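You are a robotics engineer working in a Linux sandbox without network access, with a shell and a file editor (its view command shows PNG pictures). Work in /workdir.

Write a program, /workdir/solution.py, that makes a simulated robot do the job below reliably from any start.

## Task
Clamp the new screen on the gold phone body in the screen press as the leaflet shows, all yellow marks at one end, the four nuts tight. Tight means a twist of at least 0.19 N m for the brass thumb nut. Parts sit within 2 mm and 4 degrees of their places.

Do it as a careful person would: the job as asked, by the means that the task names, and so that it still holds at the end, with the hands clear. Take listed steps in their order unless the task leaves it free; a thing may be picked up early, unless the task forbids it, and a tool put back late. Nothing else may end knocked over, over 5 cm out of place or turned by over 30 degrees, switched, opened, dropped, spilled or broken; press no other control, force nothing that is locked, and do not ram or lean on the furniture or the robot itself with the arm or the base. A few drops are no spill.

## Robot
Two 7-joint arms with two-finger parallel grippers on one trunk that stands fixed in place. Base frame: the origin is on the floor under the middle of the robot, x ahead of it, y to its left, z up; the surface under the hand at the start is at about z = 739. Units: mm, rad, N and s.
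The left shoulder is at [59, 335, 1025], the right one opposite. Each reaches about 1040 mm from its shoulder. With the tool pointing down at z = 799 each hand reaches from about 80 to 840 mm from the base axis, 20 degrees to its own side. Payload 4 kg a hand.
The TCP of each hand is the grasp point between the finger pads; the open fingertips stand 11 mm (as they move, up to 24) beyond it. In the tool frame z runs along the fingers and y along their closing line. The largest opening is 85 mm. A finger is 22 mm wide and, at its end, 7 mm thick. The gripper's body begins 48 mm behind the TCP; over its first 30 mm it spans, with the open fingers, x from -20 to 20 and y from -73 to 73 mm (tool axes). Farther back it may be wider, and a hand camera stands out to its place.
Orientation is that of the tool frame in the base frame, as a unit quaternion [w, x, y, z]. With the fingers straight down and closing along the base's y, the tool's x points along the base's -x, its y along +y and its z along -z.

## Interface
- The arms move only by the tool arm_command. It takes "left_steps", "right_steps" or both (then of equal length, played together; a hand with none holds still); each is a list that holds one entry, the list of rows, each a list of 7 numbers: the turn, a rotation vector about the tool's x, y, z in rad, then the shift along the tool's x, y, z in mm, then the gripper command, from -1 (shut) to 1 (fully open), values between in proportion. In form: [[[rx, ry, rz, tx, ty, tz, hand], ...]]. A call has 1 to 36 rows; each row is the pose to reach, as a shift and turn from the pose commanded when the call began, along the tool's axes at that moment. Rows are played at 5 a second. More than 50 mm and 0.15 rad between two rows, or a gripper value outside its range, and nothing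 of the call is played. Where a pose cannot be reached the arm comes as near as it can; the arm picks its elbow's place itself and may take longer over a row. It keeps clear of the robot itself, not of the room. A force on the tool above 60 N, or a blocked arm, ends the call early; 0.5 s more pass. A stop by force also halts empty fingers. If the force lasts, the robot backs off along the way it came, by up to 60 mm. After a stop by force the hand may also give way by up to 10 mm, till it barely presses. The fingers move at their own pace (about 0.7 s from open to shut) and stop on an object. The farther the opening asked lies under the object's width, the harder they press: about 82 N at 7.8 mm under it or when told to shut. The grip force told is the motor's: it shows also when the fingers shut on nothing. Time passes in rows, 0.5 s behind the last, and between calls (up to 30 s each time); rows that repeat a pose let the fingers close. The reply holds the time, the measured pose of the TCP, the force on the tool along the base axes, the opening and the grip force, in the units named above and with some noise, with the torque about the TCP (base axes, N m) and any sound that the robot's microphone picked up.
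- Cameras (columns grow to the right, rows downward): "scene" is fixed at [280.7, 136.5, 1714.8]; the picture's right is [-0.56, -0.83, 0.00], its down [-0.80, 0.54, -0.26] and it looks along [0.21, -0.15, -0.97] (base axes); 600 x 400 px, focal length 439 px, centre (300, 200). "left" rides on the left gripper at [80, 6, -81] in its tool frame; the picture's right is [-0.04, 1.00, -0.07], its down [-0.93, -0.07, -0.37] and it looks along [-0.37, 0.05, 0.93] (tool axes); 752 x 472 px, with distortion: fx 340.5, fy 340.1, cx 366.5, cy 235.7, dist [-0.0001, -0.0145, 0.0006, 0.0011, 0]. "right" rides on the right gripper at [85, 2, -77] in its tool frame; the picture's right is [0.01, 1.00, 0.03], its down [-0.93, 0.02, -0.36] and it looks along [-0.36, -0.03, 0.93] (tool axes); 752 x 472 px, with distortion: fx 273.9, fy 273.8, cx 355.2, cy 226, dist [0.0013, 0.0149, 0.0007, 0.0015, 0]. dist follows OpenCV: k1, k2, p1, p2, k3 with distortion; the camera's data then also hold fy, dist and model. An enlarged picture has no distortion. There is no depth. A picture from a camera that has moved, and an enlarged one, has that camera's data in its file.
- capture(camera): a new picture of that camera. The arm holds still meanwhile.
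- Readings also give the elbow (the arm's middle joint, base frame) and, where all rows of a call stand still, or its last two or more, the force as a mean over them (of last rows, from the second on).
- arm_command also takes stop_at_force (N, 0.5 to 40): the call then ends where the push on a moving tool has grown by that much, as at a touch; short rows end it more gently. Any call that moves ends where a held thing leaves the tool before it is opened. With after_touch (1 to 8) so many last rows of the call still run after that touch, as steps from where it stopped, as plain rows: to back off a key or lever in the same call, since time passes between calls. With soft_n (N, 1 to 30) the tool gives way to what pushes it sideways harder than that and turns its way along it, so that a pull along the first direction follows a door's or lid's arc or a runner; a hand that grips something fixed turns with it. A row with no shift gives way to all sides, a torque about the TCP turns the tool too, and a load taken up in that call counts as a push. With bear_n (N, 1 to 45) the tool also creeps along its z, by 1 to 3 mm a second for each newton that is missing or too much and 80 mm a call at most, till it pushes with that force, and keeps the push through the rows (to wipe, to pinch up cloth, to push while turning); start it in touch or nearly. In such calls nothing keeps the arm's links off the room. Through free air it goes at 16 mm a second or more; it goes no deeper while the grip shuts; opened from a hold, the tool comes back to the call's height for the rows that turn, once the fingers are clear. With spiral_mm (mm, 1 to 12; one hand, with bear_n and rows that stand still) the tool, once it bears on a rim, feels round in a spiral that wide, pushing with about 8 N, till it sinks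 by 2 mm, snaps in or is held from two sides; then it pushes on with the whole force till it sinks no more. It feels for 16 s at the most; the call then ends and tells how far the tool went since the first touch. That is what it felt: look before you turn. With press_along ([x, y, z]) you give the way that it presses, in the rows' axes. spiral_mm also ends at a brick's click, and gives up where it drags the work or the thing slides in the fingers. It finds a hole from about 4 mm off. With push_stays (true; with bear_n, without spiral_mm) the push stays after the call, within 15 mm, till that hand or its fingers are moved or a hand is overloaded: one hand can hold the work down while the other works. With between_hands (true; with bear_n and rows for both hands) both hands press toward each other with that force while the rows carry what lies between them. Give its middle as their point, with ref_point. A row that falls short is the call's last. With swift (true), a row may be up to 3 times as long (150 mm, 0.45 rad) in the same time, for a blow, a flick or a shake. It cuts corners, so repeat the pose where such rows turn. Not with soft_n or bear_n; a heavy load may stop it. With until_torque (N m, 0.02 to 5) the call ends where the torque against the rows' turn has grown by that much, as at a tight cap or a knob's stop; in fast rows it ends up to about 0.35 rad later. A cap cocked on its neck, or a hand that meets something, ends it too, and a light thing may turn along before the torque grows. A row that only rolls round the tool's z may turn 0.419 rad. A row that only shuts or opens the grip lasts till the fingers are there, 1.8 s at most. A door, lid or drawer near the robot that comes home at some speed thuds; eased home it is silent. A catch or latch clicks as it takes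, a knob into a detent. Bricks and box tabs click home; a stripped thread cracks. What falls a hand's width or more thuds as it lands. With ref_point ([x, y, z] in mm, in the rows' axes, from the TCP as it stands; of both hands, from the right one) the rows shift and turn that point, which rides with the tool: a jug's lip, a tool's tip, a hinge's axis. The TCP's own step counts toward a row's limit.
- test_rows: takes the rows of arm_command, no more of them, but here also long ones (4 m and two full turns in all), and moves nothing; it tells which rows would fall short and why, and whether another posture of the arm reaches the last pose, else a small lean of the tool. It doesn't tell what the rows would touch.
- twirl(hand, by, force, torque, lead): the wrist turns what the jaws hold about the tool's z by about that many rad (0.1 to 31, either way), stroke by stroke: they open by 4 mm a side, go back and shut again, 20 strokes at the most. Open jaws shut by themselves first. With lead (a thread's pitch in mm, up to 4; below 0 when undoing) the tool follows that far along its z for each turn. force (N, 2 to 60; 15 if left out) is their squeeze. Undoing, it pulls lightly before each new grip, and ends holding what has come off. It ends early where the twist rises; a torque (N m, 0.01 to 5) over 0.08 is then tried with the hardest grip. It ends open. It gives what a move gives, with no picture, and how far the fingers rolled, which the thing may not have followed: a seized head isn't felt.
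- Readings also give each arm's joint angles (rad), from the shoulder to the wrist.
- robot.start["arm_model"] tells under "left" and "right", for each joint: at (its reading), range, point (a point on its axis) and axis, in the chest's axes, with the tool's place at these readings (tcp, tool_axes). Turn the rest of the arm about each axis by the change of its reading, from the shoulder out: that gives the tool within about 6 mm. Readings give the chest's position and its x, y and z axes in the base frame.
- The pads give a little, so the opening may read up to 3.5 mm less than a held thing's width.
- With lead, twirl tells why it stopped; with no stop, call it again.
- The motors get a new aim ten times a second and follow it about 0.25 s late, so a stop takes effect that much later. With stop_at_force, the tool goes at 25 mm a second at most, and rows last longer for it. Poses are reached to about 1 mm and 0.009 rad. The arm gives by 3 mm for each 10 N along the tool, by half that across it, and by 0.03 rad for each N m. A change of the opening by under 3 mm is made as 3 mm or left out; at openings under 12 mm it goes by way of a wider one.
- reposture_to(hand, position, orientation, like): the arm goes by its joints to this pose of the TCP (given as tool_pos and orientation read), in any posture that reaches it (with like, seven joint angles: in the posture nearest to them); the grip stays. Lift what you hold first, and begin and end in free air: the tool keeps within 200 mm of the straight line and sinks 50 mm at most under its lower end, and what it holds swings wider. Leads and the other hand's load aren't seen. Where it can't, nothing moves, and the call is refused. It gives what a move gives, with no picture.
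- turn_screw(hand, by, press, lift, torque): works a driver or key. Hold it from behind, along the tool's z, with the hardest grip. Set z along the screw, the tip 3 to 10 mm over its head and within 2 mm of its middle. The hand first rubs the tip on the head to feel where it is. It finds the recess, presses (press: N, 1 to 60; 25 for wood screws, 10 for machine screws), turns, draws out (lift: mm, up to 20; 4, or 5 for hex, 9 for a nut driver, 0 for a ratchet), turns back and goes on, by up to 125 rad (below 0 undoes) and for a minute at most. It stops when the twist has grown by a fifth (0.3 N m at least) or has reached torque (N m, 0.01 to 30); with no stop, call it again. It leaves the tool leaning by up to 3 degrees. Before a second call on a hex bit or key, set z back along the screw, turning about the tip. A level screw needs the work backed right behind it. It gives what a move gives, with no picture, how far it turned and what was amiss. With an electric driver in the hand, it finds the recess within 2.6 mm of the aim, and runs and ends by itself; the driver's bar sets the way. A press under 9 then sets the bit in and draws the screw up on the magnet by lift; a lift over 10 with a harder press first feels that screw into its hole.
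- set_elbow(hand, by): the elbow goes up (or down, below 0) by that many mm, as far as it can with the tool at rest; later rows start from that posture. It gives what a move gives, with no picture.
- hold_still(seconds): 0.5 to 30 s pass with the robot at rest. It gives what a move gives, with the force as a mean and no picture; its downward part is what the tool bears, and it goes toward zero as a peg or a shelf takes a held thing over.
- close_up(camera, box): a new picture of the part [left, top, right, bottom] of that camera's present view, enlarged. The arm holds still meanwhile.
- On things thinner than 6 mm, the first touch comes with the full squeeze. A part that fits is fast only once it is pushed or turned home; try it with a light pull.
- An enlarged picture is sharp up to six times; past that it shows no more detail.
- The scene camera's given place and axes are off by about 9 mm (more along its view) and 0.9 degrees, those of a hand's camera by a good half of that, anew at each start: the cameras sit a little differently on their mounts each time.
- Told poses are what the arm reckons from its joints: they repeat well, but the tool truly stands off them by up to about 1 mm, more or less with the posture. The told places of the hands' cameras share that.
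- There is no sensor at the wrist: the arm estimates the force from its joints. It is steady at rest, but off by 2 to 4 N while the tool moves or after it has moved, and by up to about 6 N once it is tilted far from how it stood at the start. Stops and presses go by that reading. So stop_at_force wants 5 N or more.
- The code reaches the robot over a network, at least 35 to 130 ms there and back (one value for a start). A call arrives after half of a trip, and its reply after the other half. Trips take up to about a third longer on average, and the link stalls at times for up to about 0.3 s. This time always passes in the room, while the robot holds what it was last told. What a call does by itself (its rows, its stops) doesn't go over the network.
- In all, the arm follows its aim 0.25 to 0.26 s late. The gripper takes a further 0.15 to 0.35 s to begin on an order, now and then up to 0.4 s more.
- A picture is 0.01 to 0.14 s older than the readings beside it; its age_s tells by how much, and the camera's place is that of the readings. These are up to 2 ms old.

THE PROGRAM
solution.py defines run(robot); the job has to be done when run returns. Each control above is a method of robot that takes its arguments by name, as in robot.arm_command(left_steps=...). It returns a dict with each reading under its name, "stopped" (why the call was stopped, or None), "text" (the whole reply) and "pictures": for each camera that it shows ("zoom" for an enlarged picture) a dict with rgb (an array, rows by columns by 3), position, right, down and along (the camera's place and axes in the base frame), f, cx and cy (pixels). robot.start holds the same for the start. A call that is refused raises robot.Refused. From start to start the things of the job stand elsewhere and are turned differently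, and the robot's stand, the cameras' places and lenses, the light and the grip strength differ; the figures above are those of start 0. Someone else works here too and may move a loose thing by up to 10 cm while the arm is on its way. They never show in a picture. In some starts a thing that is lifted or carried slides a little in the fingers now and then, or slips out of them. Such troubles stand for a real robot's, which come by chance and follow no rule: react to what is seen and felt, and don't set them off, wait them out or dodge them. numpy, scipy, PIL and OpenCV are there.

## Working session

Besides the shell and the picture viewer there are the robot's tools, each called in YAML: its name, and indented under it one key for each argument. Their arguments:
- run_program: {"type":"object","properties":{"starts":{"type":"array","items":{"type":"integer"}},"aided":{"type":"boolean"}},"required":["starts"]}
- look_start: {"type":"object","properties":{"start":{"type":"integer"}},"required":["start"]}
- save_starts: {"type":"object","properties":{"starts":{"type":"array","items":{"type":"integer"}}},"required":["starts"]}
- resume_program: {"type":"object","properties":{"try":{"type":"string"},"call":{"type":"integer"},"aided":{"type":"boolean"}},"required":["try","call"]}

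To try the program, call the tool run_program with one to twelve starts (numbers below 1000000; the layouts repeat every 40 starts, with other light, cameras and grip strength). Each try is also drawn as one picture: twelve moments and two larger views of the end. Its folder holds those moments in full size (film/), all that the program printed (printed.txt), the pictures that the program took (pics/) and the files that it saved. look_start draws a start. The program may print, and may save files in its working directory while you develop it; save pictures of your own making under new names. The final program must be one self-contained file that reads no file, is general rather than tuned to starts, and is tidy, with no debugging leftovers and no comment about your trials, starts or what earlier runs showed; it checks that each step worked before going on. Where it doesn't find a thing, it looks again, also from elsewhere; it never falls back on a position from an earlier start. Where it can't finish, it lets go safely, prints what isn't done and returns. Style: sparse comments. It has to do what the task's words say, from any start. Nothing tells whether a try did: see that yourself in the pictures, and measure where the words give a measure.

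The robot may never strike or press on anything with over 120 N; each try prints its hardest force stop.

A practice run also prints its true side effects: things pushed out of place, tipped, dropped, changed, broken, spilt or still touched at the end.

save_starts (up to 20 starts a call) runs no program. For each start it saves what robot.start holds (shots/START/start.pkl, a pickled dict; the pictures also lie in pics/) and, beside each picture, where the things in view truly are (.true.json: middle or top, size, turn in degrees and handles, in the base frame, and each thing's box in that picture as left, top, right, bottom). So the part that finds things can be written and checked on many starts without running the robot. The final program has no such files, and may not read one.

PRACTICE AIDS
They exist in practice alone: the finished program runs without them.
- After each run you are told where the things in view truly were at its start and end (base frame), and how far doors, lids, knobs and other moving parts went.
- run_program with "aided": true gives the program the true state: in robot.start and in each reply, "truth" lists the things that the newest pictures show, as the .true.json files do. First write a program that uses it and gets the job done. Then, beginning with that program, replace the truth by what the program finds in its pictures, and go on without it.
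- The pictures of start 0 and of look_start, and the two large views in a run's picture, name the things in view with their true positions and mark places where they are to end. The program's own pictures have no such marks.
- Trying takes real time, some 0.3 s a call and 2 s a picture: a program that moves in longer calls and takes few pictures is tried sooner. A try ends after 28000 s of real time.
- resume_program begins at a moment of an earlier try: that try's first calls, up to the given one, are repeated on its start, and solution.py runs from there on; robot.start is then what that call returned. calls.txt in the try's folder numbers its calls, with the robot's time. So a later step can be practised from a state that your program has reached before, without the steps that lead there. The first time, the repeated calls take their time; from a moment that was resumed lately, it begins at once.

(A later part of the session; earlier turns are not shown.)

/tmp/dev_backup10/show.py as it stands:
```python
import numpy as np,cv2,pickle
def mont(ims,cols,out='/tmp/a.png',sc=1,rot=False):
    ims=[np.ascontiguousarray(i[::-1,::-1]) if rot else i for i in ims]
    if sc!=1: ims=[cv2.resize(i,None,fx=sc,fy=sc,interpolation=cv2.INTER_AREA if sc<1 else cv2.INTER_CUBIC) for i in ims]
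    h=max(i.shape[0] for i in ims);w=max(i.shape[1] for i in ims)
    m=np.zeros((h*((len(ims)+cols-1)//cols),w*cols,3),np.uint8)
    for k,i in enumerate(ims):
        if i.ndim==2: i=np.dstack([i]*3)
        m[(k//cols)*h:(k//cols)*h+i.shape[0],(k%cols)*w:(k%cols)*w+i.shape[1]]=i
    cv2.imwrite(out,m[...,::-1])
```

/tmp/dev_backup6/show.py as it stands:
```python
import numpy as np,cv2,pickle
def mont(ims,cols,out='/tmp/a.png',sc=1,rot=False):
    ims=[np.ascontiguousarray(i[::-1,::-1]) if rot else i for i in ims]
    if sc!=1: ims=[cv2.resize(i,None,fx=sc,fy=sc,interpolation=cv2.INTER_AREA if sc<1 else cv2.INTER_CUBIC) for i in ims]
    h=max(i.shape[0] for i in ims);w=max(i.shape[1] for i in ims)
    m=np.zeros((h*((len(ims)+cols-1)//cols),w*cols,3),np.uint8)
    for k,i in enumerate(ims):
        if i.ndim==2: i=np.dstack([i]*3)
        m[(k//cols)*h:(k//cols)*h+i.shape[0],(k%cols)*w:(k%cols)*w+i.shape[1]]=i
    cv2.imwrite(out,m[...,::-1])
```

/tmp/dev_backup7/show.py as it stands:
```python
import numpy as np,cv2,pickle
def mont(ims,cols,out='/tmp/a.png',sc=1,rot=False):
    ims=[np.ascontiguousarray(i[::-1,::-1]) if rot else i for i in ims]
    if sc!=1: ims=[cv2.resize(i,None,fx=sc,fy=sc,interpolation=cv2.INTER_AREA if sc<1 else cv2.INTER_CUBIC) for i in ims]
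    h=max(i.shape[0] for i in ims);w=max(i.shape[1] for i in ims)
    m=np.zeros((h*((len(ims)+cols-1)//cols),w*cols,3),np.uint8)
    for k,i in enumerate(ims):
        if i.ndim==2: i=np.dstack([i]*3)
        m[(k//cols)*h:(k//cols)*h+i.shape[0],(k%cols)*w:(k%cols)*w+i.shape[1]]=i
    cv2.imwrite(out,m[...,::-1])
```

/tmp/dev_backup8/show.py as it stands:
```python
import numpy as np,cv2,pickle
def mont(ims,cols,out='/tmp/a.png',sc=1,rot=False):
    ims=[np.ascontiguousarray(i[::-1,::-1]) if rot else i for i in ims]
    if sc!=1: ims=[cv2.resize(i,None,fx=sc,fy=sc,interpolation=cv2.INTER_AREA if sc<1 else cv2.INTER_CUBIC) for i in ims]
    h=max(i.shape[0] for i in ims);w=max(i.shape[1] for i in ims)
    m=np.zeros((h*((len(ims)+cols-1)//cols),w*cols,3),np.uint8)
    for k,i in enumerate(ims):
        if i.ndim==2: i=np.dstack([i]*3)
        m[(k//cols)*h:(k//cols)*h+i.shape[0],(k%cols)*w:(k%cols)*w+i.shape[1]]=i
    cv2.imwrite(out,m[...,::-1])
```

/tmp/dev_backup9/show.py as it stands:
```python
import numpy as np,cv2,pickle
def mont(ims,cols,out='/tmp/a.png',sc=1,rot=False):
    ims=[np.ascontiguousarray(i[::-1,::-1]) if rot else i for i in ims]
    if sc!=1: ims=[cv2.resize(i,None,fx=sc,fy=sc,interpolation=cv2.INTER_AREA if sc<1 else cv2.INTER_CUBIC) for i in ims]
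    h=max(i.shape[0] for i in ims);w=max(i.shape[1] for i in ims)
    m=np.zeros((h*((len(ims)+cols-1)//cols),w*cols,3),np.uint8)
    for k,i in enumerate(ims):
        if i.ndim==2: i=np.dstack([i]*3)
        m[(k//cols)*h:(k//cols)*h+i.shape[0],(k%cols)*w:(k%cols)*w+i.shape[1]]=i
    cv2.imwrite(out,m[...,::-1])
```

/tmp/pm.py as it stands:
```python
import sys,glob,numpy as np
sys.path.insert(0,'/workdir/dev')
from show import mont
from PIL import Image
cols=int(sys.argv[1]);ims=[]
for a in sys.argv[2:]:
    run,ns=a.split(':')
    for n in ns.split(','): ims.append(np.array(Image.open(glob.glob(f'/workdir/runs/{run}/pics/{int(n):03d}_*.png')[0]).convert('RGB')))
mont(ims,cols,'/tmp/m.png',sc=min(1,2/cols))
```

run_program:
  starts: [200000,210001,220002,230003,240005,250008,260010,270013,280016,290021,300025,310027]

```text
start 200000: the program ran to its end; ended at 892 s after 419 calls; force stops 0; side effects: none; picture: runs/038_start200000/film.png
truly, at the start (base frame, mm): green mould end middle [657.0, 89.0, 757.0], turned -174.0 degrees; blue clamp bar middle [526.0, 299.0, 756.0], turned 90.0 degrees; green mould end middle [667.0, -14.0, 757.0], turned -174.0 degrees; blue clamp bar middle [603.0, -239.0, 756.0], turned 105.0 degrees; gold phone body middle [653.0, -132.0, 756.0], turned -120.0 degrees; new white screen middle [600.0, 203.0, 754.0], turned 83.0 degrees; orange foam pad middle [555.0, -148.0, 753.0], turned -84.0 degrees; black pressure plate middle [516.0, 207.0, 756.0], turned 75.0 degrees; brass thumb nut middle [508.0, 356.0, 752.0], turned -85.0 degrees; brass thumb nut middle [575.0, 360.0, 752.0], turned 127.0 degrees; brass thumb nut middle [567.0, -289.0, 752.0], turned -174.0 degrees; brass thumb nut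 middle [642.0, -266.0, 752.0], turned -161.0 degrees; screen press middle [560.0, 27.0, 773.0], turned -84.0 degrees; blue contact plate middle [582.0, -427.0, 756.0], turned -84.0 degrees; grey job board middle [589.0, 30.0, 746.0], turned -84.0 degrees; green radio board middle [662.0, -419.0, 756.0], turned -84.0 degrees
truly, at the end (base frame, mm): green mould end middle [555.0, 88.0, 770.0], turned 95.0 degrees; blue clamp bar middle [558.0, 58.0, 791.0], turned 95.0 degrees; green mould end middle [565.0, -34.0, 770.0], turned -85.0 degrees; blue clamp bar middle [563.0, -4.0, 791.0], turned 95.0 degrees; gold phone body middle [559.0, 27.0, 768.0], turned -85.0 degrees; new white screen middle [559.0, 27.0, 773.0], turned -85.0 degrees; orange foam pad middle [559.0, 26.0, 777.0], turned -86.0 degrees; black pressure plate middle [560.0, 26.0, 783.0], turned 95.0 degrees; brass thumb nut middle [509.0, 55.0, 802.0], turned -160.0 degrees; brass thumb nut middle [605.0, 63.0, 802.0], turned 53.0 degrees; brass thumb nut middle [514.0, -9.0, 802.0], turned -167.0 degrees; brass thumb nut middle [610.0, -1.0, 802.0], turned -170.0 degrees; blue contact plate middle [582.0, -427.0, 756.0], turned -84.0 degrees; green radio board middle [662.0, -419.0, 756.0], turned -84.0 degrees; test fixture middle [616.0, -560.0, 765.0], turned -84.0 degrees; beige job board middle [641.0, -558.0, 747.0], turned -84.0 degrees
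Trying the screen again: it slipped out of the fingers
Trying the screen again: it slipped out of the fingers
Trying the nut again: it slipped out of the fingers

start 210001: the program ran to its end; ended at 1046 s after 485 calls; force stops 0; side effects: none; picture: runs/038_start210001/film.png
truly, at the start (base frame, mm): green mould end middle [786.0, -31.0, 749.0], turned -4.0 degrees; blue clamp bar middle [713.0, 200.0, 748.0], turned -94.0 degrees; green mould end middle [779.0, -138.0, 749.0], turned -4.0 degrees; blue clamp bar middle [661.0, -356.0, 748.0], turned 91.0 degrees; gold phone body middle [663.0, 106.0, 747.0], turned 79.0 degrees; new white screen middle [752.0, 101.0, 745.0], turned 94.0 degrees; orange foam pad middle [647.0, -256.0, 743.0], turned -94.0 degrees; black pressure plate middle [731.0, -262.0, 748.0], turned -94.0 degrees; brass thumb nut middle [673.0, 247.0, 743.0], turned -76.0 degrees; brass thumb nut middle [744.0, 236.0, 743.0], turned -101.0 degrees; brass thumb nut middle [650.0, -411.0, 743.0], turned 81.0 degrees; brass thumb nut middle [722.0, -402.0, 743.0], turned 61.0 degrees; screen press middle [682.0, -78.0, 766.0], turned -94.0 degrees; grey job board middle [710.0, -80.0, 737.0], turned -94.0 degrees; blue contact plate middle [605.0, -547.0, 747.0], turned -93.0 degrees
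truly, at the end (base frame, mm): green mould end middle [678.0, -144.0, 763.0], turned -94.0 degrees; blue clamp bar middle [679.0, -113.0, 786.0], turned -94.0 degrees; green mould end middle [686.0, -13.0, 763.0], turned 87.0 degrees; blue clamp bar middle [685.0, -45.0, 786.0], turned 86.0 degrees; gold phone body middle [682.0, -79.0, 760.0], turned -94.0 degrees; black pressure plate middle [681.0, -80.0, 777.0], turned -94.0 degrees; brass thumb nut middle [633.0, -41.0, 797.0], turned -48.0 degrees; brass thumb nut middle [736.0, -48.0, 797.0], turned -81.0 degrees; brass thumb nut middle [628.0, -109.0, 797.0], turned -152.0 degrees; brass thumb nut middle [731.0, -116.0, 797.0], turned -111.0 degrees; blue contact plate middle [605.0, -547.0, 747.0], turned -93.0 degrees; green radio board middle [685.0, -551.0, 746.0], turned -93.0 degrees; test fixture middle [618.0, -684.0, 756.0], turned -93.0 degrees; beige job board middle [643.0, -685.0, 738.0], turned -93.0 degrees
Trying the plate again: it slipped out of the fingers
Trying the nut again: the fingers did not get hold

start 220002: the program ran to its end; ended at 914 s after 417 calls; force stops 0; side effects: none; picture: runs/038_start220002/film.png
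truly, at the start (base frame, mm): green mould end middle [770.0, -58.0, 765.0], turned 173.0 degrees; blue clamp bar middle [706.0, 173.0, 764.0], turned 81.0 degrees; green mould end middle [758.0, -163.0, 765.0], turned 173.0 degrees; blue clamp bar middle [655.0, -375.0, 764.0], turned 90.0 degrees; gold phone body middle [657.0, 89.0, 764.0], turned 82.0 degrees; new white screen middle [743.0, 74.0, 761.0], turned 80.0 degrees; orange foam pad middle [614.0, -271.0, 759.0], turned -97.0 degrees; black pressure plate middle [702.0, -282.0, 764.0], turned 83.0 degrees; brass thumb nut middle [688.0, 230.0, 760.0], turned -20.0 degrees; brass thumb nut middle [744.0, 211.0, 760.0], turned -29.0 degrees; brass thumb nut middle [605.0, -415.0, 760.0], turned 159.0 degrees; brass thumb nut middle [679.0, -440.0, 760.0], turned -175.0 degrees; screen press middle [659.0, -98.0, 782.0], turned -97.0 degrees; grey job board middle [688.0, -102.0, 753.0], turned -97.0 degrees; blue contact plate middle [577.0, -562.0, 762.0], turned -104.0 degrees; green radio board middle [651.0, -581.0, 762.0], turned -104.0 degrees
truly, at the end (base frame, mm): green mould end middle [652.0, -162.0, 779.0], turned -97.0 degrees; blue clamp bar middle [656.0, -131.0, 801.0], turned 83.0 degrees; green mould end middle [667.0, -34.0, 779.0], turned 83.0 degrees; blue clamp bar middle [663.0, -65.0, 801.0], turned 83.0 degrees; gold phone body middle [660.0, -98.0, 776.0], turned -97.0 degrees; new white screen middle [660.0, -98.0, 782.0], turned -97.0 degrees; orange foam pad middle [660.0, -98.0, 786.0], turned -96.0 degrees; black pressure plate middle [661.0, -98.0, 793.0], turned 83.0 degrees; brass thumb nut middle [613.0, -58.0, 813.0], turned -17.0 degrees; brass thumb nut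 middle [714.0, -70.0, 813.0], turned -38.0 degrees; brass thumb nut middle [706.0, -137.0, 813.0], turned -107.0 degrees; brass thumb nut middle [605.0, -126.0, 813.0], turned -89.0 degrees; blue contact plate middle [577.0, -562.0, 762.0], turned -104.0 degrees; test fixture middle [563.0, -692.0, 771.0], turned -104.0 degrees; green radio board middle [651.0, -581.0, 762.0], turned -104.0 degrees; beige job board middle [586.0, -698.0, 754.0], turned -104.0 degrees

start 230003: the program ran to its end; ended at 753 s after 365 calls; force stops 0; side effects: none; picture: runs/038_start230003/film.png
truly, at the start (base frame, mm): green mould end middle [660.0, -2.0, 768.0], turned -175.0 degrees; blue clamp bar middle [558.0, 229.0, 768.0], turned -84.0 degrees; green mould end middle [652.0, -100.0, 768.0], turned -6.0 degrees; blue clamp bar middle [565.0, -326.0, 768.0], turned 91.0 degrees; gold phone body middle [612.0, -227.0, 767.0], turned 78.0 degrees; new white screen middle [612.0, 131.0, 765.0], turned -111.0 degrees; orange foam pad middle [524.0, -228.0, 764.0], turned -89.0 degrees; black pressure plate middle [507.0, 133.0, 768.0], turned -127.0 degrees; brass thumb nut middle [529.0, 278.0, 763.0], turned 151.0 degrees; brass thumb nut middle [574.0, 293.0, 763.0], turned -159.0 degrees; brass thumb nut middle [520.0, -370.0, 763.0], turned 110.0 degrees; brass thumb nut middle [605.0, -362.0, 763.0], turned 173.0 degrees; screen press middle [547.0, -49.0, 785.0], turned -89.0 degrees; grey job board middle [576.0, -48.0, 756.0], turned -89.0 degrees; blue contact plate middle [537.0, -505.0, 766.0], turned -107.0 degrees; green radio board middle [615.0, -530.0, 766.0], turned -107.0 degrees
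truly, at the end (base frame, mm): green mould end middle [546.0, 15.0, 782.0], turned 91.0 degrees; blue clamp bar middle [546.0, -16.0, 804.0], turned -89.0 degrees; green mould end middle [548.0, -112.0, 782.0], turned -89.0 degrees; blue clamp bar middle [548.0, -82.0, 804.0], turned 91.0 degrees; gold phone body middle [547.0, -49.0, 779.0], turned -89.0 degrees; new white screen middle [547.0, -50.0, 785.0], turned -89.0 degrees; orange foam pad middle [547.0, -49.0, 789.0], turned -89.0 degrees; black pressure plate middle [546.0, -49.0, 796.0], turned -89.0 degrees; brass thumb nut middle [596.0, -15.0, 815.0], turned -170.0 degrees; brass thumb nut middle [496.0, -16.0, 815.0], turned -129.0 degrees; brass thumb nut middle [497.0, -83.0, 815.0], turned -122.0 degrees; brass thumb nut middle [597.0, -81.0, 815.0], turned -65.0 degrees; blue contact plate middle [537.0, -505.0, 766.0], turned -107.0 degrees; test fixture middle [515.0, -643.0, 776.0], turned -107.0 degrees; green radio board middle [615.0, -530.0, 766.0], turned -107.0 degrees; beige job board middle [540.0, -651.0, 758.0], turned -107.0 degrees

start 240005: the program ran to its end; ended at 783 s after 363 calls; force stops 0; side effects: none; picture: runs/038_start240005/film.png
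truly, at the start (base frame, mm): green mould end middle [712.0, 62.0, 753.0], turned -167.0 degrees; blue clamp bar middle [628.0, 304.0, 752.0], turned 86.0 degrees; green mould end middle [712.0, -29.0, 753.0], turned 5.0 degrees; blue clamp bar middle [597.0, -239.0, 752.0], turned 91.0 degrees; gold phone body middle [662.0, -150.0, 752.0], turned -93.0 degrees; new white screen middle [688.0, 199.0, 750.0], turned -108.0 degrees; orange foam pad middle [573.0, -144.0, 749.0], turned -93.0 degrees; black pressure plate middle [578.0, 202.0, 752.0], turned 93.0 degrees; brass thumb nut middle [580.0, 365.0, 748.0], turned -118.0 degrees; brass thumb nut middle [664.0, 341.0, 748.0], turned -143.0 degrees; brass thumb nut middle [580.0, -279.0, 748.0], turned -10.0 degrees; brass thumb nut middle [645.0, -307.0, 748.0], turned -118.0 degrees; screen press middle [608.0, 29.0, 769.0], turned -93.0 degrees; grey job board middle [638.0, 27.0, 742.0], turned -93.0 degrees; blue contact plate middle [565.0, -453.0, 752.0], turned -96.0 degrees; green radio board middle [647.0, -462.0, 751.0], turned -96.0 degrees
truly, at the end (base frame, mm): green mould end middle [606.0, -32.0, 766.0], turned -94.0 degrees; blue clamp bar middle [611.0, 62.0, 787.0], turned 87.0 degrees; green mould end middle [613.0, 91.0, 766.0], turned 87.0 degrees; blue clamp bar middle [607.0, -2.0, 787.0], turned 86.0 degrees; gold phone body middle [610.0, 29.0, 764.0], turned -94.0 degrees; new white screen middle [610.0, 29.0, 769.0], turned -93.0 degrees; orange foam pad middle [608.0, 30.0, 773.0], turned -93.0 degrees; black pressure plate middle [609.0, 31.0, 779.0], turned 87.0 degrees; brass thumb nut middle [659.0, 59.0, 799.0], turned -154.0 degrees; brass thumb nut middle [563.0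, 65.0, 799.0], turned -175.0 degrees; brass thumb nut middle [655.0, -5.0, 799.0], turned 50.0 degrees; brass thumb nut middle [559.0, 1.0, 799.0], turned -69.0 degrees; blue contact plate middle [565.0, -453.0, 752.0], turned -96.0 degrees; green radio board middle [647.0, -462.0, 751.0], turned -96.0 degrees; beige job board middle [596.0, -596.0, 743.0], turned -96.0 degrees

start 250008: the program ran to its end; ended at 690 s after 283 calls; force stops 0; side effects: pr foam is still touched; picture: runs/038_start250008/film.png
truly, at the start (base frame, mm): green mould end middle [765.0, -5.0, 752.0], turned 177.0 degrees; blue clamp bar middle [697.0, 227.0, 752.0], turned -92.0 degrees; green mould end middle [769.0, -103.0, 752.0], turned 171.0 degrees; blue clamp bar middle [681.0, -346.0, 752.0], turned -92.0 degrees; gold phone body middle [635.0, 125.0, 752.0], turned -83.0 degrees; new white screen middle [746.0, 120.0, 750.0], turned 92.0 degrees; orange foam pad middle [644.0, -243.0, 748.0], turned -92.0 degrees; black pressure plate middle [733.0, -245.0, 752.0], turned -92.0 degrees; brass thumb nut middle [674.0, 288.0, 747.0], turned 135.0 degrees; brass thumb nut middle [719.0, 273.0, 747.0], turned 168.0 degrees; brass thumb nut middle [630.0, -388.0, 747.0], turned 9.0 degrees; brass thumb nut middle [719.0, -416.0, 747.0], turned 163.0 degrees; screen press middle [674.0, -59.0, 768.0], turned -92.0 degrees; grey job board middle [704.0, -60.0, 742.0], turned -92.0 degrees
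truly, at the end (base frame, mm): green mould end middle [676.0, -1.0, 765.0], turned 88.0 degrees; blue clamp bar middle [697.0, 227.0, 752.0], turned -92.0 degrees; green mould end middle [673.0, -117.0, 765.0], turned -92.0 degrees; blue clamp bar middle [681.0, -346.0, 752.0], turned -92.0 degrees; gold phone body middle [674.0, -59.0, 762.0], turned -92.0 degrees; new white screen middle [675.0, -59.0, 767.0], turned -92.0 degrees; orange foam pad middle [366.0, -461.0, 987.0], turned -165.0 degrees; black pressure plate middle [733.0, -245.0, 752.0], turned -92.0 degrees; brass thumb nut middle [674.0, 288.0, 747.0], turned 135.0 degrees; brass thumb nut middle [719.0, 273.0, 747.0], turned 168.0 degrees; brass thumb nut middle [630.0, -388.0, 747.0], turned 9.0 degrees; brass thumb nut middle [719.0, -416.0, 747.0], turned 163.0 degrees; green radio board middle [693.0, -527.0, 751.0], turned -95.0 degrees; beige job board middle [646.0, -662.0, 743.0], turned -95.0 degrees
Trying the foam again: the right hand was stopped: stopped in row 5 (right hand): the held thing left the tool; the commanded pose is now the measured one
Not done, as no foam was found. Still to fit: foam, plate, bar, bar, nut, nut, nut, nut.

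start 260010: the program ran to its end; ended at 901 s after 444 calls; force stops 0; side effects: none; picture: runs/038_start260010/film.png
truly, at the start (base frame, mm): green mould end middle [743.0, 49.0, 757.0], turned 21.0 degrees; blue clamp bar middle [636.0, 265.0, 756.0], turned -87.0 degrees; green mould end middle [736.0, -83.0, 757.0], turned 172.0 degrees; blue clamp bar middle [664.0, -298.0, 756.0], turned 74.0 degrees; gold phone body middle [715.0, -211.0, 756.0], turned 106.0 degrees; new white screen middle [684.0, 165.0, 754.0], turned -102.0 degrees; orange foam pad middle [621.0, -200.0, 753.0], turned -87.0 degrees; black pressure plate middle [595.0, 151.0, 756.0], turned 93.0 degrees; brass thumb nut middle [583.0, 309.0, 752.0], turned -125.0 degrees; brass thumb nut middle [649.0, 321.0, 752.0], turned 16.0 degrees; brass thumb nut middle [618.0, -333.0, 752.0], turned 14.0 degrees; brass thumb nut middle [683.0, -364.0, 752.0], turned 16.0 degrees; screen press middle [636.0, -18.0, 773.0], turned -87.0 degrees; grey job board middle [665.0, -16.0, 746.0], turned -87.0 degrees; blue contact plate middle [658.0, -483.0, 755.0], turned -91.0 degrees; green radio board middle [735.0, -484.0, 755.0], turned -91.0 degrees
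truly, at the end (base frame, mm): green mould end middle [634.0, 42.0, 769.0], turned 93.0 degrees; blue clamp bar middle [635.0, 13.0, 791.0], turned -87.0 degrees; green mould end middle [639.0, -79.0, 769.0], turned -88.0 degrees; blue clamp bar middle [637.0, -49.0, 791.0], turned 92.0 degrees; new white screen middle [637.0, -18.0, 772.0], turned -88.0 degrees; orange foam pad middle [636.0, -18.0, 776.0], turned -87.0 degrees; black pressure plate middle [637.0, -17.0, 783.0], turned 92.0 degrees; brass thumb nut middle [590.0, -52.0, 801.0], turned -177.0 degrees; brass thumb nut middle [682.0, 16.0, 801.0], turned -25.0 degrees; brass thumb nut middle [685.0, -48.0, 801.0], turned 55.0 degrees; brass thumb nut middle [587.0, 11.0, 801.0], turned 59.0 degrees; blue contact plate middle [658.0, -483.0, 755.0], turned -91.0 degrees

start 270013: the program ran to its end; ended at 852 s after 386 calls; force stops 0; side effects: none; picture: runs/038_start270013/film.png
truly, at the start (base frame, mm): green mould end middle [780.0, 14.0, 768.0], turned 15.0 degrees; blue clamp bar middle [677.0, 239.0, 767.0], turned -89.0 degrees; green mould end middle [779.0, -113.0, 768.0], turned -22.0 degrees; blue clamp bar middle [666.0, -330.0, 767.0], turned 95.0 degrees; gold phone body middle [733.0, -228.0, 767.0], turned 93.0 degrees; new white screen middle [729.0, 136.0, 764.0], turned 89.0 degrees; orange foam pad middle [648.0, -229.0, 764.0], turned -89.0 degrees; black pressure plate middle [625.0, 137.0, 767.0], turned -87.0 degrees; brass thumb nut middle [639.0, 274.0, 762.0], turned 60.0 degrees; brass thumb nut middle [728.0, 282.0, 762.0], turned 161.0 degrees; brass thumb nut middle [647.0, -398.0, 762.0], turned 83.0 degrees; brass thumb nut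 middle [729.0, -360.0, 762.0], turned -146.0 degrees; screen press middle [668.0, -46.0, 784.0], turned -89.0 degrees; grey job board middle [696.0, -45.0, 756.0], turned -89.0 degrees
truly, at the end (base frame, mm): green mould end middle [668.0, 17.0, 781.0], turned 91.0 degrees; blue clamp bar middle [669.0, -13.0, 803.0], turned -89.0 degrees; green mould end middle [670.0, -109.0, 781.0], turned -89.0 degrees; blue clamp bar middle [670.0, -79.0, 803.0], turned 91.0 degrees; gold phone body middle [669.0, -45.0, 779.0], turned -89.0 degrees; new white screen middle [669.0, -46.0, 784.0], turned -89.0 degrees; orange foam pad middle [669.0, -46.0, 788.0], turned -89.0 degrees; black pressure plate middle [670.0, -47.0, 795.0], turned -89.0 degrees; brass thumb nut middle [619.0, -14.0, 815.0], turned 140.0 degrees; brass thumb nut middle [718.0, -12.0, 815.0], turned -100.0 degrees; brass thumb nut middle [620.0, -80.0, 815.0], turned -116.0 degrees; brass thumb nut middle [719.0, -78.0, 815.0], turned 85.0 degrees; blue contact plate middle [634.0, -496.0, 765.0], turned -101.0 degrees; test fixture middle [630.0, -622.0, 773.0], turned -101.0 degrees; green radio board middle [707.0, -510.0, 764.0], turned -101.0 degrees; beige job board middle [652.0, -627.0, 757.0], turned -101.0 degrees

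start 280016: the program ran to its end; ended at 650 s after 362 calls; force stops 0; side effects: pr nut was turned back after it was tightened; picture: runs/038_start280016/film.png
truly, at the start (base frame, mm): green mould end middle [767.0, 64.0, 748.0], turned 168.0 degrees; blue clamp bar middle [665.0, 274.0, 748.0], turned -83.0 degrees; green mould end middle [753.0, -41.0, 748.0], turned 178.0 degrees; blue clamp bar middle [660.0, -277.0, 748.0], turned 76.0 degrees; gold phone body middle [641.0, 165.0, 748.0], turned 81.0 degrees; new white screen middle [722.0, 177.0, 746.0], turned -91.0 degrees; orange foam pad middle [633.0, -182.0, 745.0], turned -91.0 degrees; black pressure plate middle [706.0, -182.0, 748.0], turned 82.0 degrees; brass thumb nut middle [663.0, 336.0, 744.0], turned 178.0 degrees; brass thumb nut middle [729.0, 318.0, 744.0], turned -11.0 degrees; brass thumb nut middle [623.0, -324.0, 744.0], turned 86.0 degrees; brass thumb nut middle [704.0, -350.0, 744.0], turned -90.0 degrees; blue contact plate middle [587.0, -463.0, 746.0], turned -90.0 degrees; screen press middle [660.0, -2.0, 764.0], turned -91.0 degrees; green radio board middle [661.0, -463.0, 746.0], turned -90.0 degrees; grey job board middle [688.0, -2.0, 738.0], turned -91.0 degrees
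truly, at the end (base frame, mm): green mould end middle [565.0, 23.0, 760.0], turned 18.0 degrees; blue clamp bar middle [538.0, 13.0, 779.0], turned -162.0 degrees; green mould end middle [455.0, -13.0, 756.0], turned -162.0 degrees; blue clamp bar middle [480.0, -5.0, 777.0], turned 18.0 degrees; gold phone body middle [510.0, 5.0, 756.0], turned -162.0 degrees; new white screen middle [509.0, 5.0, 760.0], turned -162.0 degrees; orange foam pad middle [509.0, 4.0, 764.0], turned -162.0 degrees; black pressure plate middle [509.0, 5.0, 770.0], turned 17.0 degrees; brass thumb nut middle [663.0, 336.0, 744.0], turned 178.0 degrees; brass thumb nut middle [729.0, 318.0, 744.0], turned -11.0 degrees; brass thumb nut middle [494.0, -48.0, 792.0], turned 80.0 degrees; brass thumb nut middle [704.0, -350.0, 744.0], turned -90.0 degrees
Trying the nut again: the thread did not take it
Trying the nut again: it is stuck
Trying the nut again: it is stuck
Trying the nut again: it is stuck
Trying the nut again: it is stuck
Trying the nut again: it is stuck
Trying the nut again: it is stuck
Trying the nut again: it is stuck
Trying the nut again: it is stuck
Trying the nut again: it is stuck
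Trying the nut again: it is stuck
Trying the nut again: it is stuck
Trying the nut again: it is stuck
Trying the nut again: it is stuck
Not done, as the nut could not be fitted. Still to fit: nut, nut, nut, nut.

start 290021: the program ran to its end; ended at 841 s after 410 calls; force stops 0; side effects: none; picture: runs/038_start290021/film.png
truly, at the start (base frame, mm): green mould end middle [661.0, 127.0, 754.0], turned 1.0 degrees; blue clamp bar middle [556.0, 335.0, 753.0], turned 95.0 degrees; green mould end middle [671.0, 29.0, 754.0], turned 10.0 degrees; blue clamp bar middle [613.0, -206.0, 753.0], turned 82.0 degrees; gold phone body middle [641.0, -101.0, 753.0], turned -84.0 degrees; new white screen middle [612.0, 248.0, 750.0], turned -74.0 degrees; orange foam pad middle [557.0, -108.0, 748.0], turned -85.0 degrees; black pressure plate middle [527.0, 237.0, 753.0], turned -85.0 degrees; brass thumb nut middle [524.0, 375.0, 749.0], turned -9.0 degrees; brass thumb nut middle [600.0, 382.0, 749.0], turned -96.0 degrees; brass thumb nut middle [577.0, -239.0, 749.0], turned 73.0 degrees; brass thumb nut middle [653.0, -258.0, 749.0], turned 54.0 degrees; screen press middle [566.0, 67.0, 772.0], turned -85.0 degrees; grey job board middle [593.0, 69.0, 742.0], turned -85.0 degrees; green radio board middle [585.0, -413.0, 751.0], turned -69.0 degrees; blue contact plate middle [513.0, -440.0, 751.0], turned -69.0 degrees
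truly, at the end (base frame, mm): green mould end middle [561.0, 133.0, 768.0], turned 96.0 degrees; blue clamp bar middle [563.0, 102.0, 791.0], turned 95.0 degrees; green mould end middle [572.0, 3.0, 768.0], turned -86.0 degrees; blue clamp bar middle [570.0, 34.0, 791.0], turned 95.0 degrees; gold phone body middle [567.0, 67.0, 766.0], turned -85.0 degrees; black pressure plate middle [566.0, 68.0, 782.0], turned -85.0 degrees; brass thumb nut middle [512.0, 97.0, 803.0], turned 34.0 degrees; brass thumb nut middle [614.0, 106.0, 803.0], turned -53.0 degrees; brass thumb nut middle [620.0, 38.0, 803.0], turned 140.0 degrees; brass thumb nut middle [518.0, 29.0, 803.0], turned 23.0 degrees; blue contact plate middle [513.0, -440.0, 751.0], turned -69.0 degrees; green radio board middle [585.0, -413.0, 751.0], turned -69.0 degrees; test fixture middle [578.0, -555.0, 761.0], turned -69.0 degrees; beige job board middle [600.0, -547.0, 743.0], turned -69.0 degrees
Trying the nut again: it is not where it was
Trying the nut again: the thread did not take it
Trying the nut again: it is not where it was
Trying the nut again: it is not where it was

start 300025: the program ran to its end; ended at 899 s after 404 calls; force stops 0; side effects: none; picture: runs/038_start300025/film.png
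truly, at the start (base frame, mm): green mould end middle [729.0, 64.0, 767.0], turned 5.0 degrees; blue clamp bar middle [622.0, 286.0, 766.0], turned -85.0 degrees; green mould end middle [744.0, -42.0, 767.0], turned 7.0 degrees; blue clamp bar middle [674.0, -283.0, 766.0], turned -85.0 degrees; gold phone body middle [595.0, 192.0, 766.0], turned 96.0 degrees; new white screen middle [678.0, 193.0, 763.0], turned -80.0 degrees; orange foam pad middle [628.0, -186.0, 763.0], turned -85.0 degrees; black pressure plate middle [716.0, -183.0, 766.0], turned 105.0 degrees; brass thumb nut middle [592.0, 340.0, 762.0], turned 145.0 degrees; brass thumb nut middle [648.0, 354.0, 762.0], turned 26.0 degrees; brass thumb nut middle [640.0, -346.0, 762.0], turned 22.0 degrees; brass thumb nut middle [719.0, -348.0, 762.0], turned 162.0 degrees; screen press middle [634.0, 0.0, 784.0], turned -85.0 degrees; grey job board middle [662.0, 3.0, 755.0], turned -85.0 degrees; blue contact plate middle [672.0, -461.0, 764.0], turned -104.0 degrees
truly, at the end (base frame, mm): green mould end middle [628.0, 63.0, 780.0], turned 95.0 degrees; blue clamp bar middle [631.0, 32.0, 803.0], turned -85.0 degrees; green mould end middle [640.0, -65.0, 780.0], turned -85.0 degrees; blue clamp bar middle [637.0, -34.0, 803.0], turned -85.0 degrees; orange foam pad middle [634.0, 0.0, 788.0], turned -84.0 degrees; black pressure plate middle [635.0, 0.0, 794.0], turned 95.0 degrees; brass thumb nut middle [681.0, 37.0, 815.0], turned -113.0 degrees; brass thumb nut middle [581.0, 28.0, 815.0], turned 132.0 degrees; brass thumb nut middle [687.0, -30.0, 815.0], turned -162.0 degrees; brass thumb nut middle [587.0, -39.0, 815.0], turned -21.0 degrees; blue contact plate middle [672.0, -461.0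, 764.0], turned -104.0 degrees; test fixture middle [659.0, -594.0, 774.0], turned -104.0 degrees
Trying the nut again: the fingers did not get hold

start 310027: the program ran to its end; ended at 864 s after 399 calls; force stops 0; side effects: none; picture: runs/038_start310027/film.png
truly, at the start (base frame, mm): green mould end middle [689.0, 84.0, 760.0], turned 168.0 degrees; blue clamp bar middle [586.0, 275.0, 760.0], turned 93.0 degrees; green mould end middle [692.0, -29.0, 760.0], turned -28.0 degrees; blue clamp bar middle [613.0, -270.0, 760.0], turned -86.0 degrees; gold phone body middle [664.0, -162.0, 760.0], turned -95.0 degrees; new white screen middle [625.0, 188.0, 758.0], turned -105.0 degrees; orange foam pad middle [567.0, -176.0, 757.0], turned -86.0 degrees; black pressure plate middle [534.0, 164.0, 760.0], turned -83.0 degrees; brass thumb nut middle [540.0, 318.0, 755.0], turned -42.0 degrees; brass thumb nut middle [603.0, 344.0, 755.0], turned -107.0 degrees; brass thumb nut middle [563.0, -313.0, 755.0], turned -99.0 degrees; brass thumb nut middle [665.0, -317.0, 755.0], turned -159.0 degrees; screen press middle [577.0, 3.0, 775.0], turned -86.0 degrees; grey job board middle [607.0, 5.0, 750.0], turned -86.0 degrees
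truly, at the end (base frame, mm): green mould end middle [582.0, 59.0, 772.0], turned 90.0 degrees; blue clamp bar middle [582.0, 31.0, 792.0], turned 89.0 degrees; green mould end middle [581.0, -56.0, 772.0], turned -91.0 degrees; blue clamp bar middle [581.0, -29.0, 792.0], turned 89.0 degrees; gold phone body middle [582.0, 1.0, 770.0], turned -91.0 degrees; new white screen middle [581.0, 1.0, 775.0], turned -90.0 degrees; orange foam pad middle [581.0, 1.0, 779.0], turned -91.0 degrees; black pressure plate middle [581.0, 1.0, 785.0], turned -90.0 degrees; brass thumb nut middle [626.0, 31.0, 803.0], turned -130.0 degrees; brass thumb nut middle [537.0, 32.0, 803.0], turned 164.0 degrees; brass thumb nut middle [626.0, -29.0, 803.0], turned -100.0 degrees; brass thumb nut middle [536.0, -28.0, 803.0], turned -177.0 degrees; blue contact plate middle [586.0, -485.0, 759.0], turned -86.0 degrees; green radio board middle [668.0, -480.0, 759.0], turned -86.0 degrees; test fixture middle [616.0, -621.0, 769.0], turned -86.0 degrees; beige job board middle [642.0, -619.0, 751.0], turned -86.0 degrees
Trying the bar again: it slipped out of the fingers
Trying the nut again: the fingers did not get hold
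```

View /workdir/runs/038_start250008/film.png

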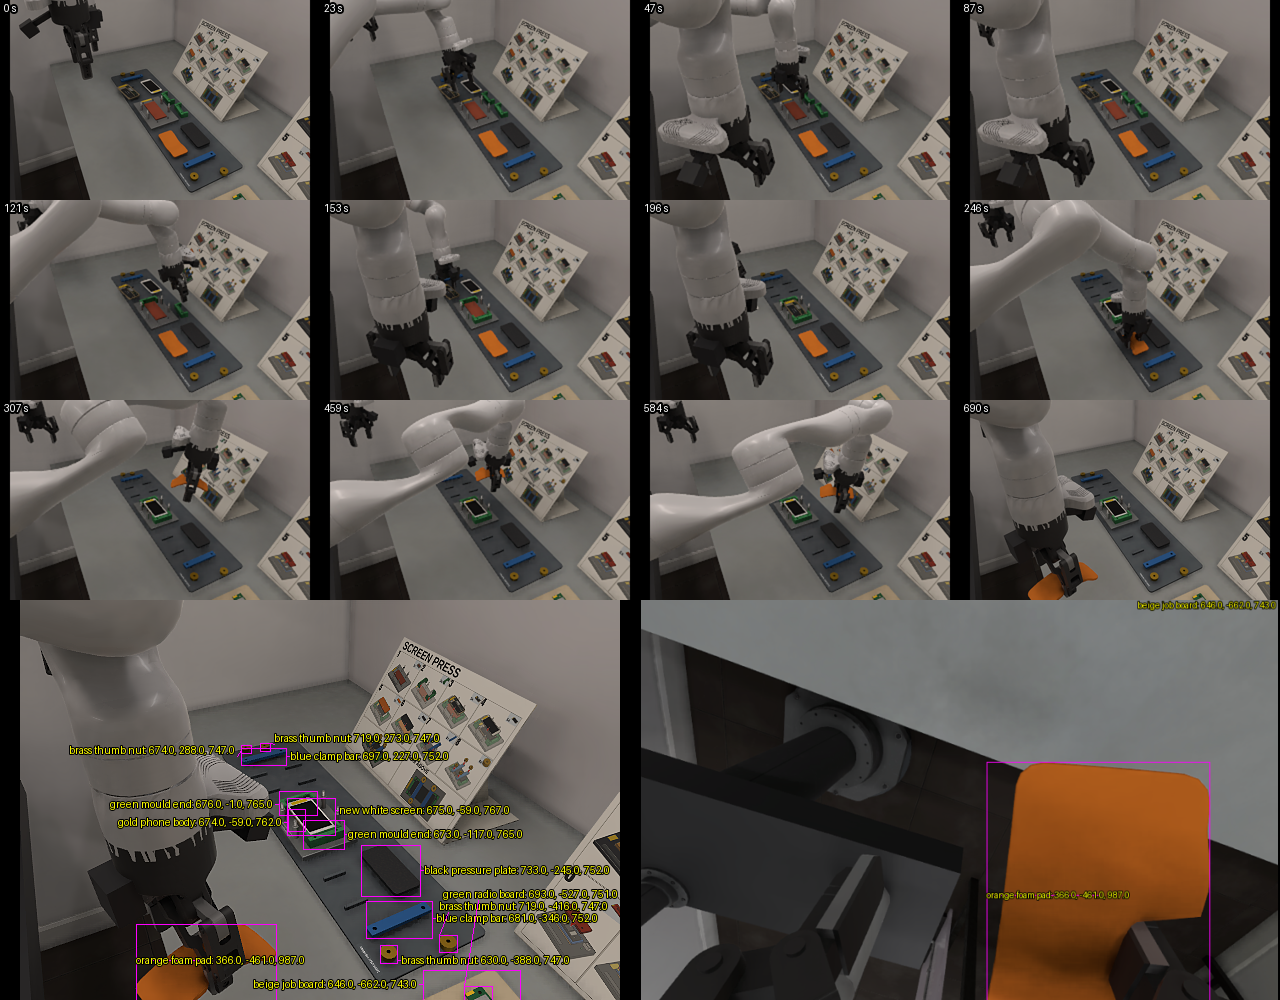

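```bash
cd /workdir && ls runs/038_start250008/pics/*.png | xargs -n1 basename | tr '\n' ' '; echo; ls runs/038_start280016/pics/*.png | xargs -n1 basename | tr '\n' ' '; echo; sed -n 95,140p runs/038_start250008/calls.txt | tr '\n' ';'; echo; sed -n 160,200p runs/038_start280016/calls.txt | tr '\n' ';'
```

```text
000_left.png 000_right.png 000_scene.png 004_zoom.png 006_right.png 009_right.png 011_right.png 014_zoom.png 017_right.png 019_right.png 021_right.png 026_zoom.png 028_zoom.png 031_left.png 033_left.png 036_zoom.png 039_left.png 041_left.png 043_left.png 047_right.png 050_right.png 054_left.png 056_left.png 060_right.png 062_right.png 066_zoom.png 074_left.png 076_zoom.png 081_zoom.png 085_zoom.png 092_right.png 095_zoom.png 099_zoom.png 103_zoom.png 110_zoom.png 112_zoom.png 117_zoom.png 119_zoom.png 132_zoom.png 135_zoom.png 137_zoom.png 141_zoom.png 149_zoom.png 151_zoom.png 155_zoom.png 159_zoom.png 180_zoom.png 182_zoom.png 185_zoom.png 187_right.png 189_right.png 192_right.png 194_right.png 197_left.png 199_left.png 203_right.png 205_right.png 208_left.png 210_left.png 213_right.png 216_right.png 218_zoom.png 220_zoom.png 222_zoom.png 225_zoom.png 227_zoom.png 229_zoom.png 232_zoom.png 234_zoom.png 236_zoom.png 239_zoom.png 241_zoom.png 243_zoom.png 246_zoom.png 248_zoom.png 251_zoom.png 255_zoom.png 257_zoom.png 259_zoom.png 262_right.png 264_right.png 267_left.png 269_left.png 272_right.png 274_right.png 277_left.png 280_left.png 283_right.png 285_right.png 287_zoom.png 289_zoom.png 291_zoom.png 294_zoom.png 296_zoom.png 298_zoom.png 301_zoom.png 303_zoom.png 305_zoom.png 307_zoom.png 310_zoom.png 312_zoom.png 315_zoom.png 317_zoom.png 319_zoom.png 324_zoom.png 326_zoom.png 328_zoom.png 
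000_left.png 000_right.png 000_scene.png 004_zoom.png 006_zoom.png 009_right.png 011_right.png 014_zoom.png 017_right.png 019_right.png 021_right.png 025_zoom.png 028_zoom.png 030_left.png 033_left.png 035_zoom.png 038_left.png 040_left.png 042_left.png 045_zoom.png 053_left.png 055_zoom.png 060_zoom.png 064_zoom.png 072_right.png 074_zoom.png 079_zoom.png 083_zoom.png 092_left.png 094_left.png 099_zoom.png 101_zoom.png 108_left.png 111_left.png 115_zoom.png 119_zoom.png 131_zoom.png 133_zoom.png 141_zoom.png 143_zoom.png 150_zoom.png 152_zoom.png 157_zoom.png 160_zoom.png 167_zoom.png 169_zoom.png 174_zoom.png 177_zoom.png 184_zoom.png 186_zoom.png 190_zoom.png 193_zoom.png 199_right.png 201_zoom.png 218_zoom.png 220_zoom.png 222_zoom.png 225_right.png 227_right.png 229_zoom.png 237_zoom.png 239_zoom.png 241_zoom.png 243_zoom.png 251_zoom.png 253_zoom.png 255_zoom.png 257_zoom.png 265_zoom.png 267_zoom.png 269_zoom.png 271_zoom.png 279_zoom.png 281_zoom.png 283_zoom.png 285_zoom.png 293_zoom.png 295_zoom.png 297_zoom.png 299_zoom.png 307_zoom.png 309_zoom.png 311_zoom.png 313_zoom.png 321_zoom.png 323_zoom.png 325_zoom.png 327_zoom.png 335_zoom.png 337_zoom.png 339_zoom.png 341_zoom.png 348_zoom.png 350_zoom.png 353_zoom.png 355_zoom.png 362_zoom.png 364_zoom.png 366_zoom.png 368_zoom.png 376_zoom.png 378_zoom.png 380_zoom.png 382_zoom.png 390_zoom.png 392_zoom.png 394_zoom.png 396_zoom.png 403_zoom.png 405_zoom.png 407_zoom.png 
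95 170.1 s arm_command;96 170.2 s close_up;97 173.8 s arm_command;98 175.2 s arm_command;99 176.6 s arm_command;100 177.9 s arm_command;101 180.2 s arm_command;102 183.8 s arm_command;103 186.3 s arm_command;104 187.8 s arm_command;105 189.8 s arm_command;106 193.2 s arm_command;107 193.3 s close_up;108 195.7 s arm_command;109 195.7 s close_up;110 199.2 s arm_command;111 199.2 s close_up;112 204.8 s arm_command;113 206.4 s arm_command;114 206.5 s close_up;115 210.7 s arm_command;116 212.1 s arm_command;117 213.4 s arm_command;118 215.0 s arm_command;119 220.0 s arm_command;120 221.4 s arm_command;121 221.5 s close_up;122 223.5 s arm_command;123 223.6 s close_up;124 226.4 s arm_command;125 228.0 s arm_command;126 229.6 s arm_command;127 229.7 s close_up;128 233.5 s arm_command;129 236.2 s arm_command;130 236.3 s close_up;131 240.0 s arm_command;132 242.6 s arm_command;133 243.4 s arm_command;134 244.6 s arm_command;135 245.8 s arm_command;136 247.0 s arm_command;137 248.4 s arm_command;138 250.1 s arm_command;139 251.5 s arm_command;140 253.3 s arm_command;
160 278.8 s arm_command;161 278.9 s close_up;162 282.5 s arm_command;163 283.7 s arm_command;164 284.9 s arm_command;165 286.3 s arm_command;166 291.3 s arm_command;167 291.4 s capture;168 292.5 s arm_command;169 292.6 s close_up;170 294.7 s arm_command;171 299.7 s arm_command;172 301.8 s arm_command;173 302.6 s arm_command;174 304.4 s arm_command;175 305.8 s arm_command;176 308.1 s arm_command;177 309.3 s arm_command;178 310.8 s arm_command;179 312.4 s arm_command;180 313.9 s arm_command;181 315.6 s arm_command;182 317.6 s arm_command;183 320.8 s arm_command;184 321.0 s close_up;185 323.4 s arm_command;186 323.5 s close_up;187 326.9 s arm_command;188 327.0 s close_up;189 341.1 s arm_command;190 341.2 s capture;191 342.8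 s arm_command;192 342.9 s capture;193 348.6 s arm_command;194 348.7 s close_up;195 351.8 s arm_command;196 353.0 s arm_command;197 354.3 s arm_command;198 356.7 s arm_command;199 358.3 s arm_command;200 362.6 s arm_command;
```

```bash
cd /workdir && sed -n 130,152p runs/038_start250008/calls.txt | tr '\n' ';'; python /tmp/pm.py 2 038_start250008:159,180,187,189 038_start280016:199,201,218,229
```

```text
130 236.3 s close_up;131 240.0 s arm_command;132 242.6 s arm_command;133 243.4 s arm_command;134 244.6 s arm_command;135 245.8 s arm_command;136 247.0 s arm_command;137 248.4 s arm_command;138 250.1 s arm_command;139 251.5 s arm_command;140 253.3 s arm_command;141 257.4 s arm_command;142 259.4 s arm_command;143 260.6 s arm_command;144 261.8 s arm_command;145 262.8 s arm_command;146 263.9 s arm_command;147 265.9 s arm_command;148 269.1 s arm_command;149 269.2 s close_up;150 271.6 s arm_command;151 271.7 s close_up;152 275.1 s arm_command;
```

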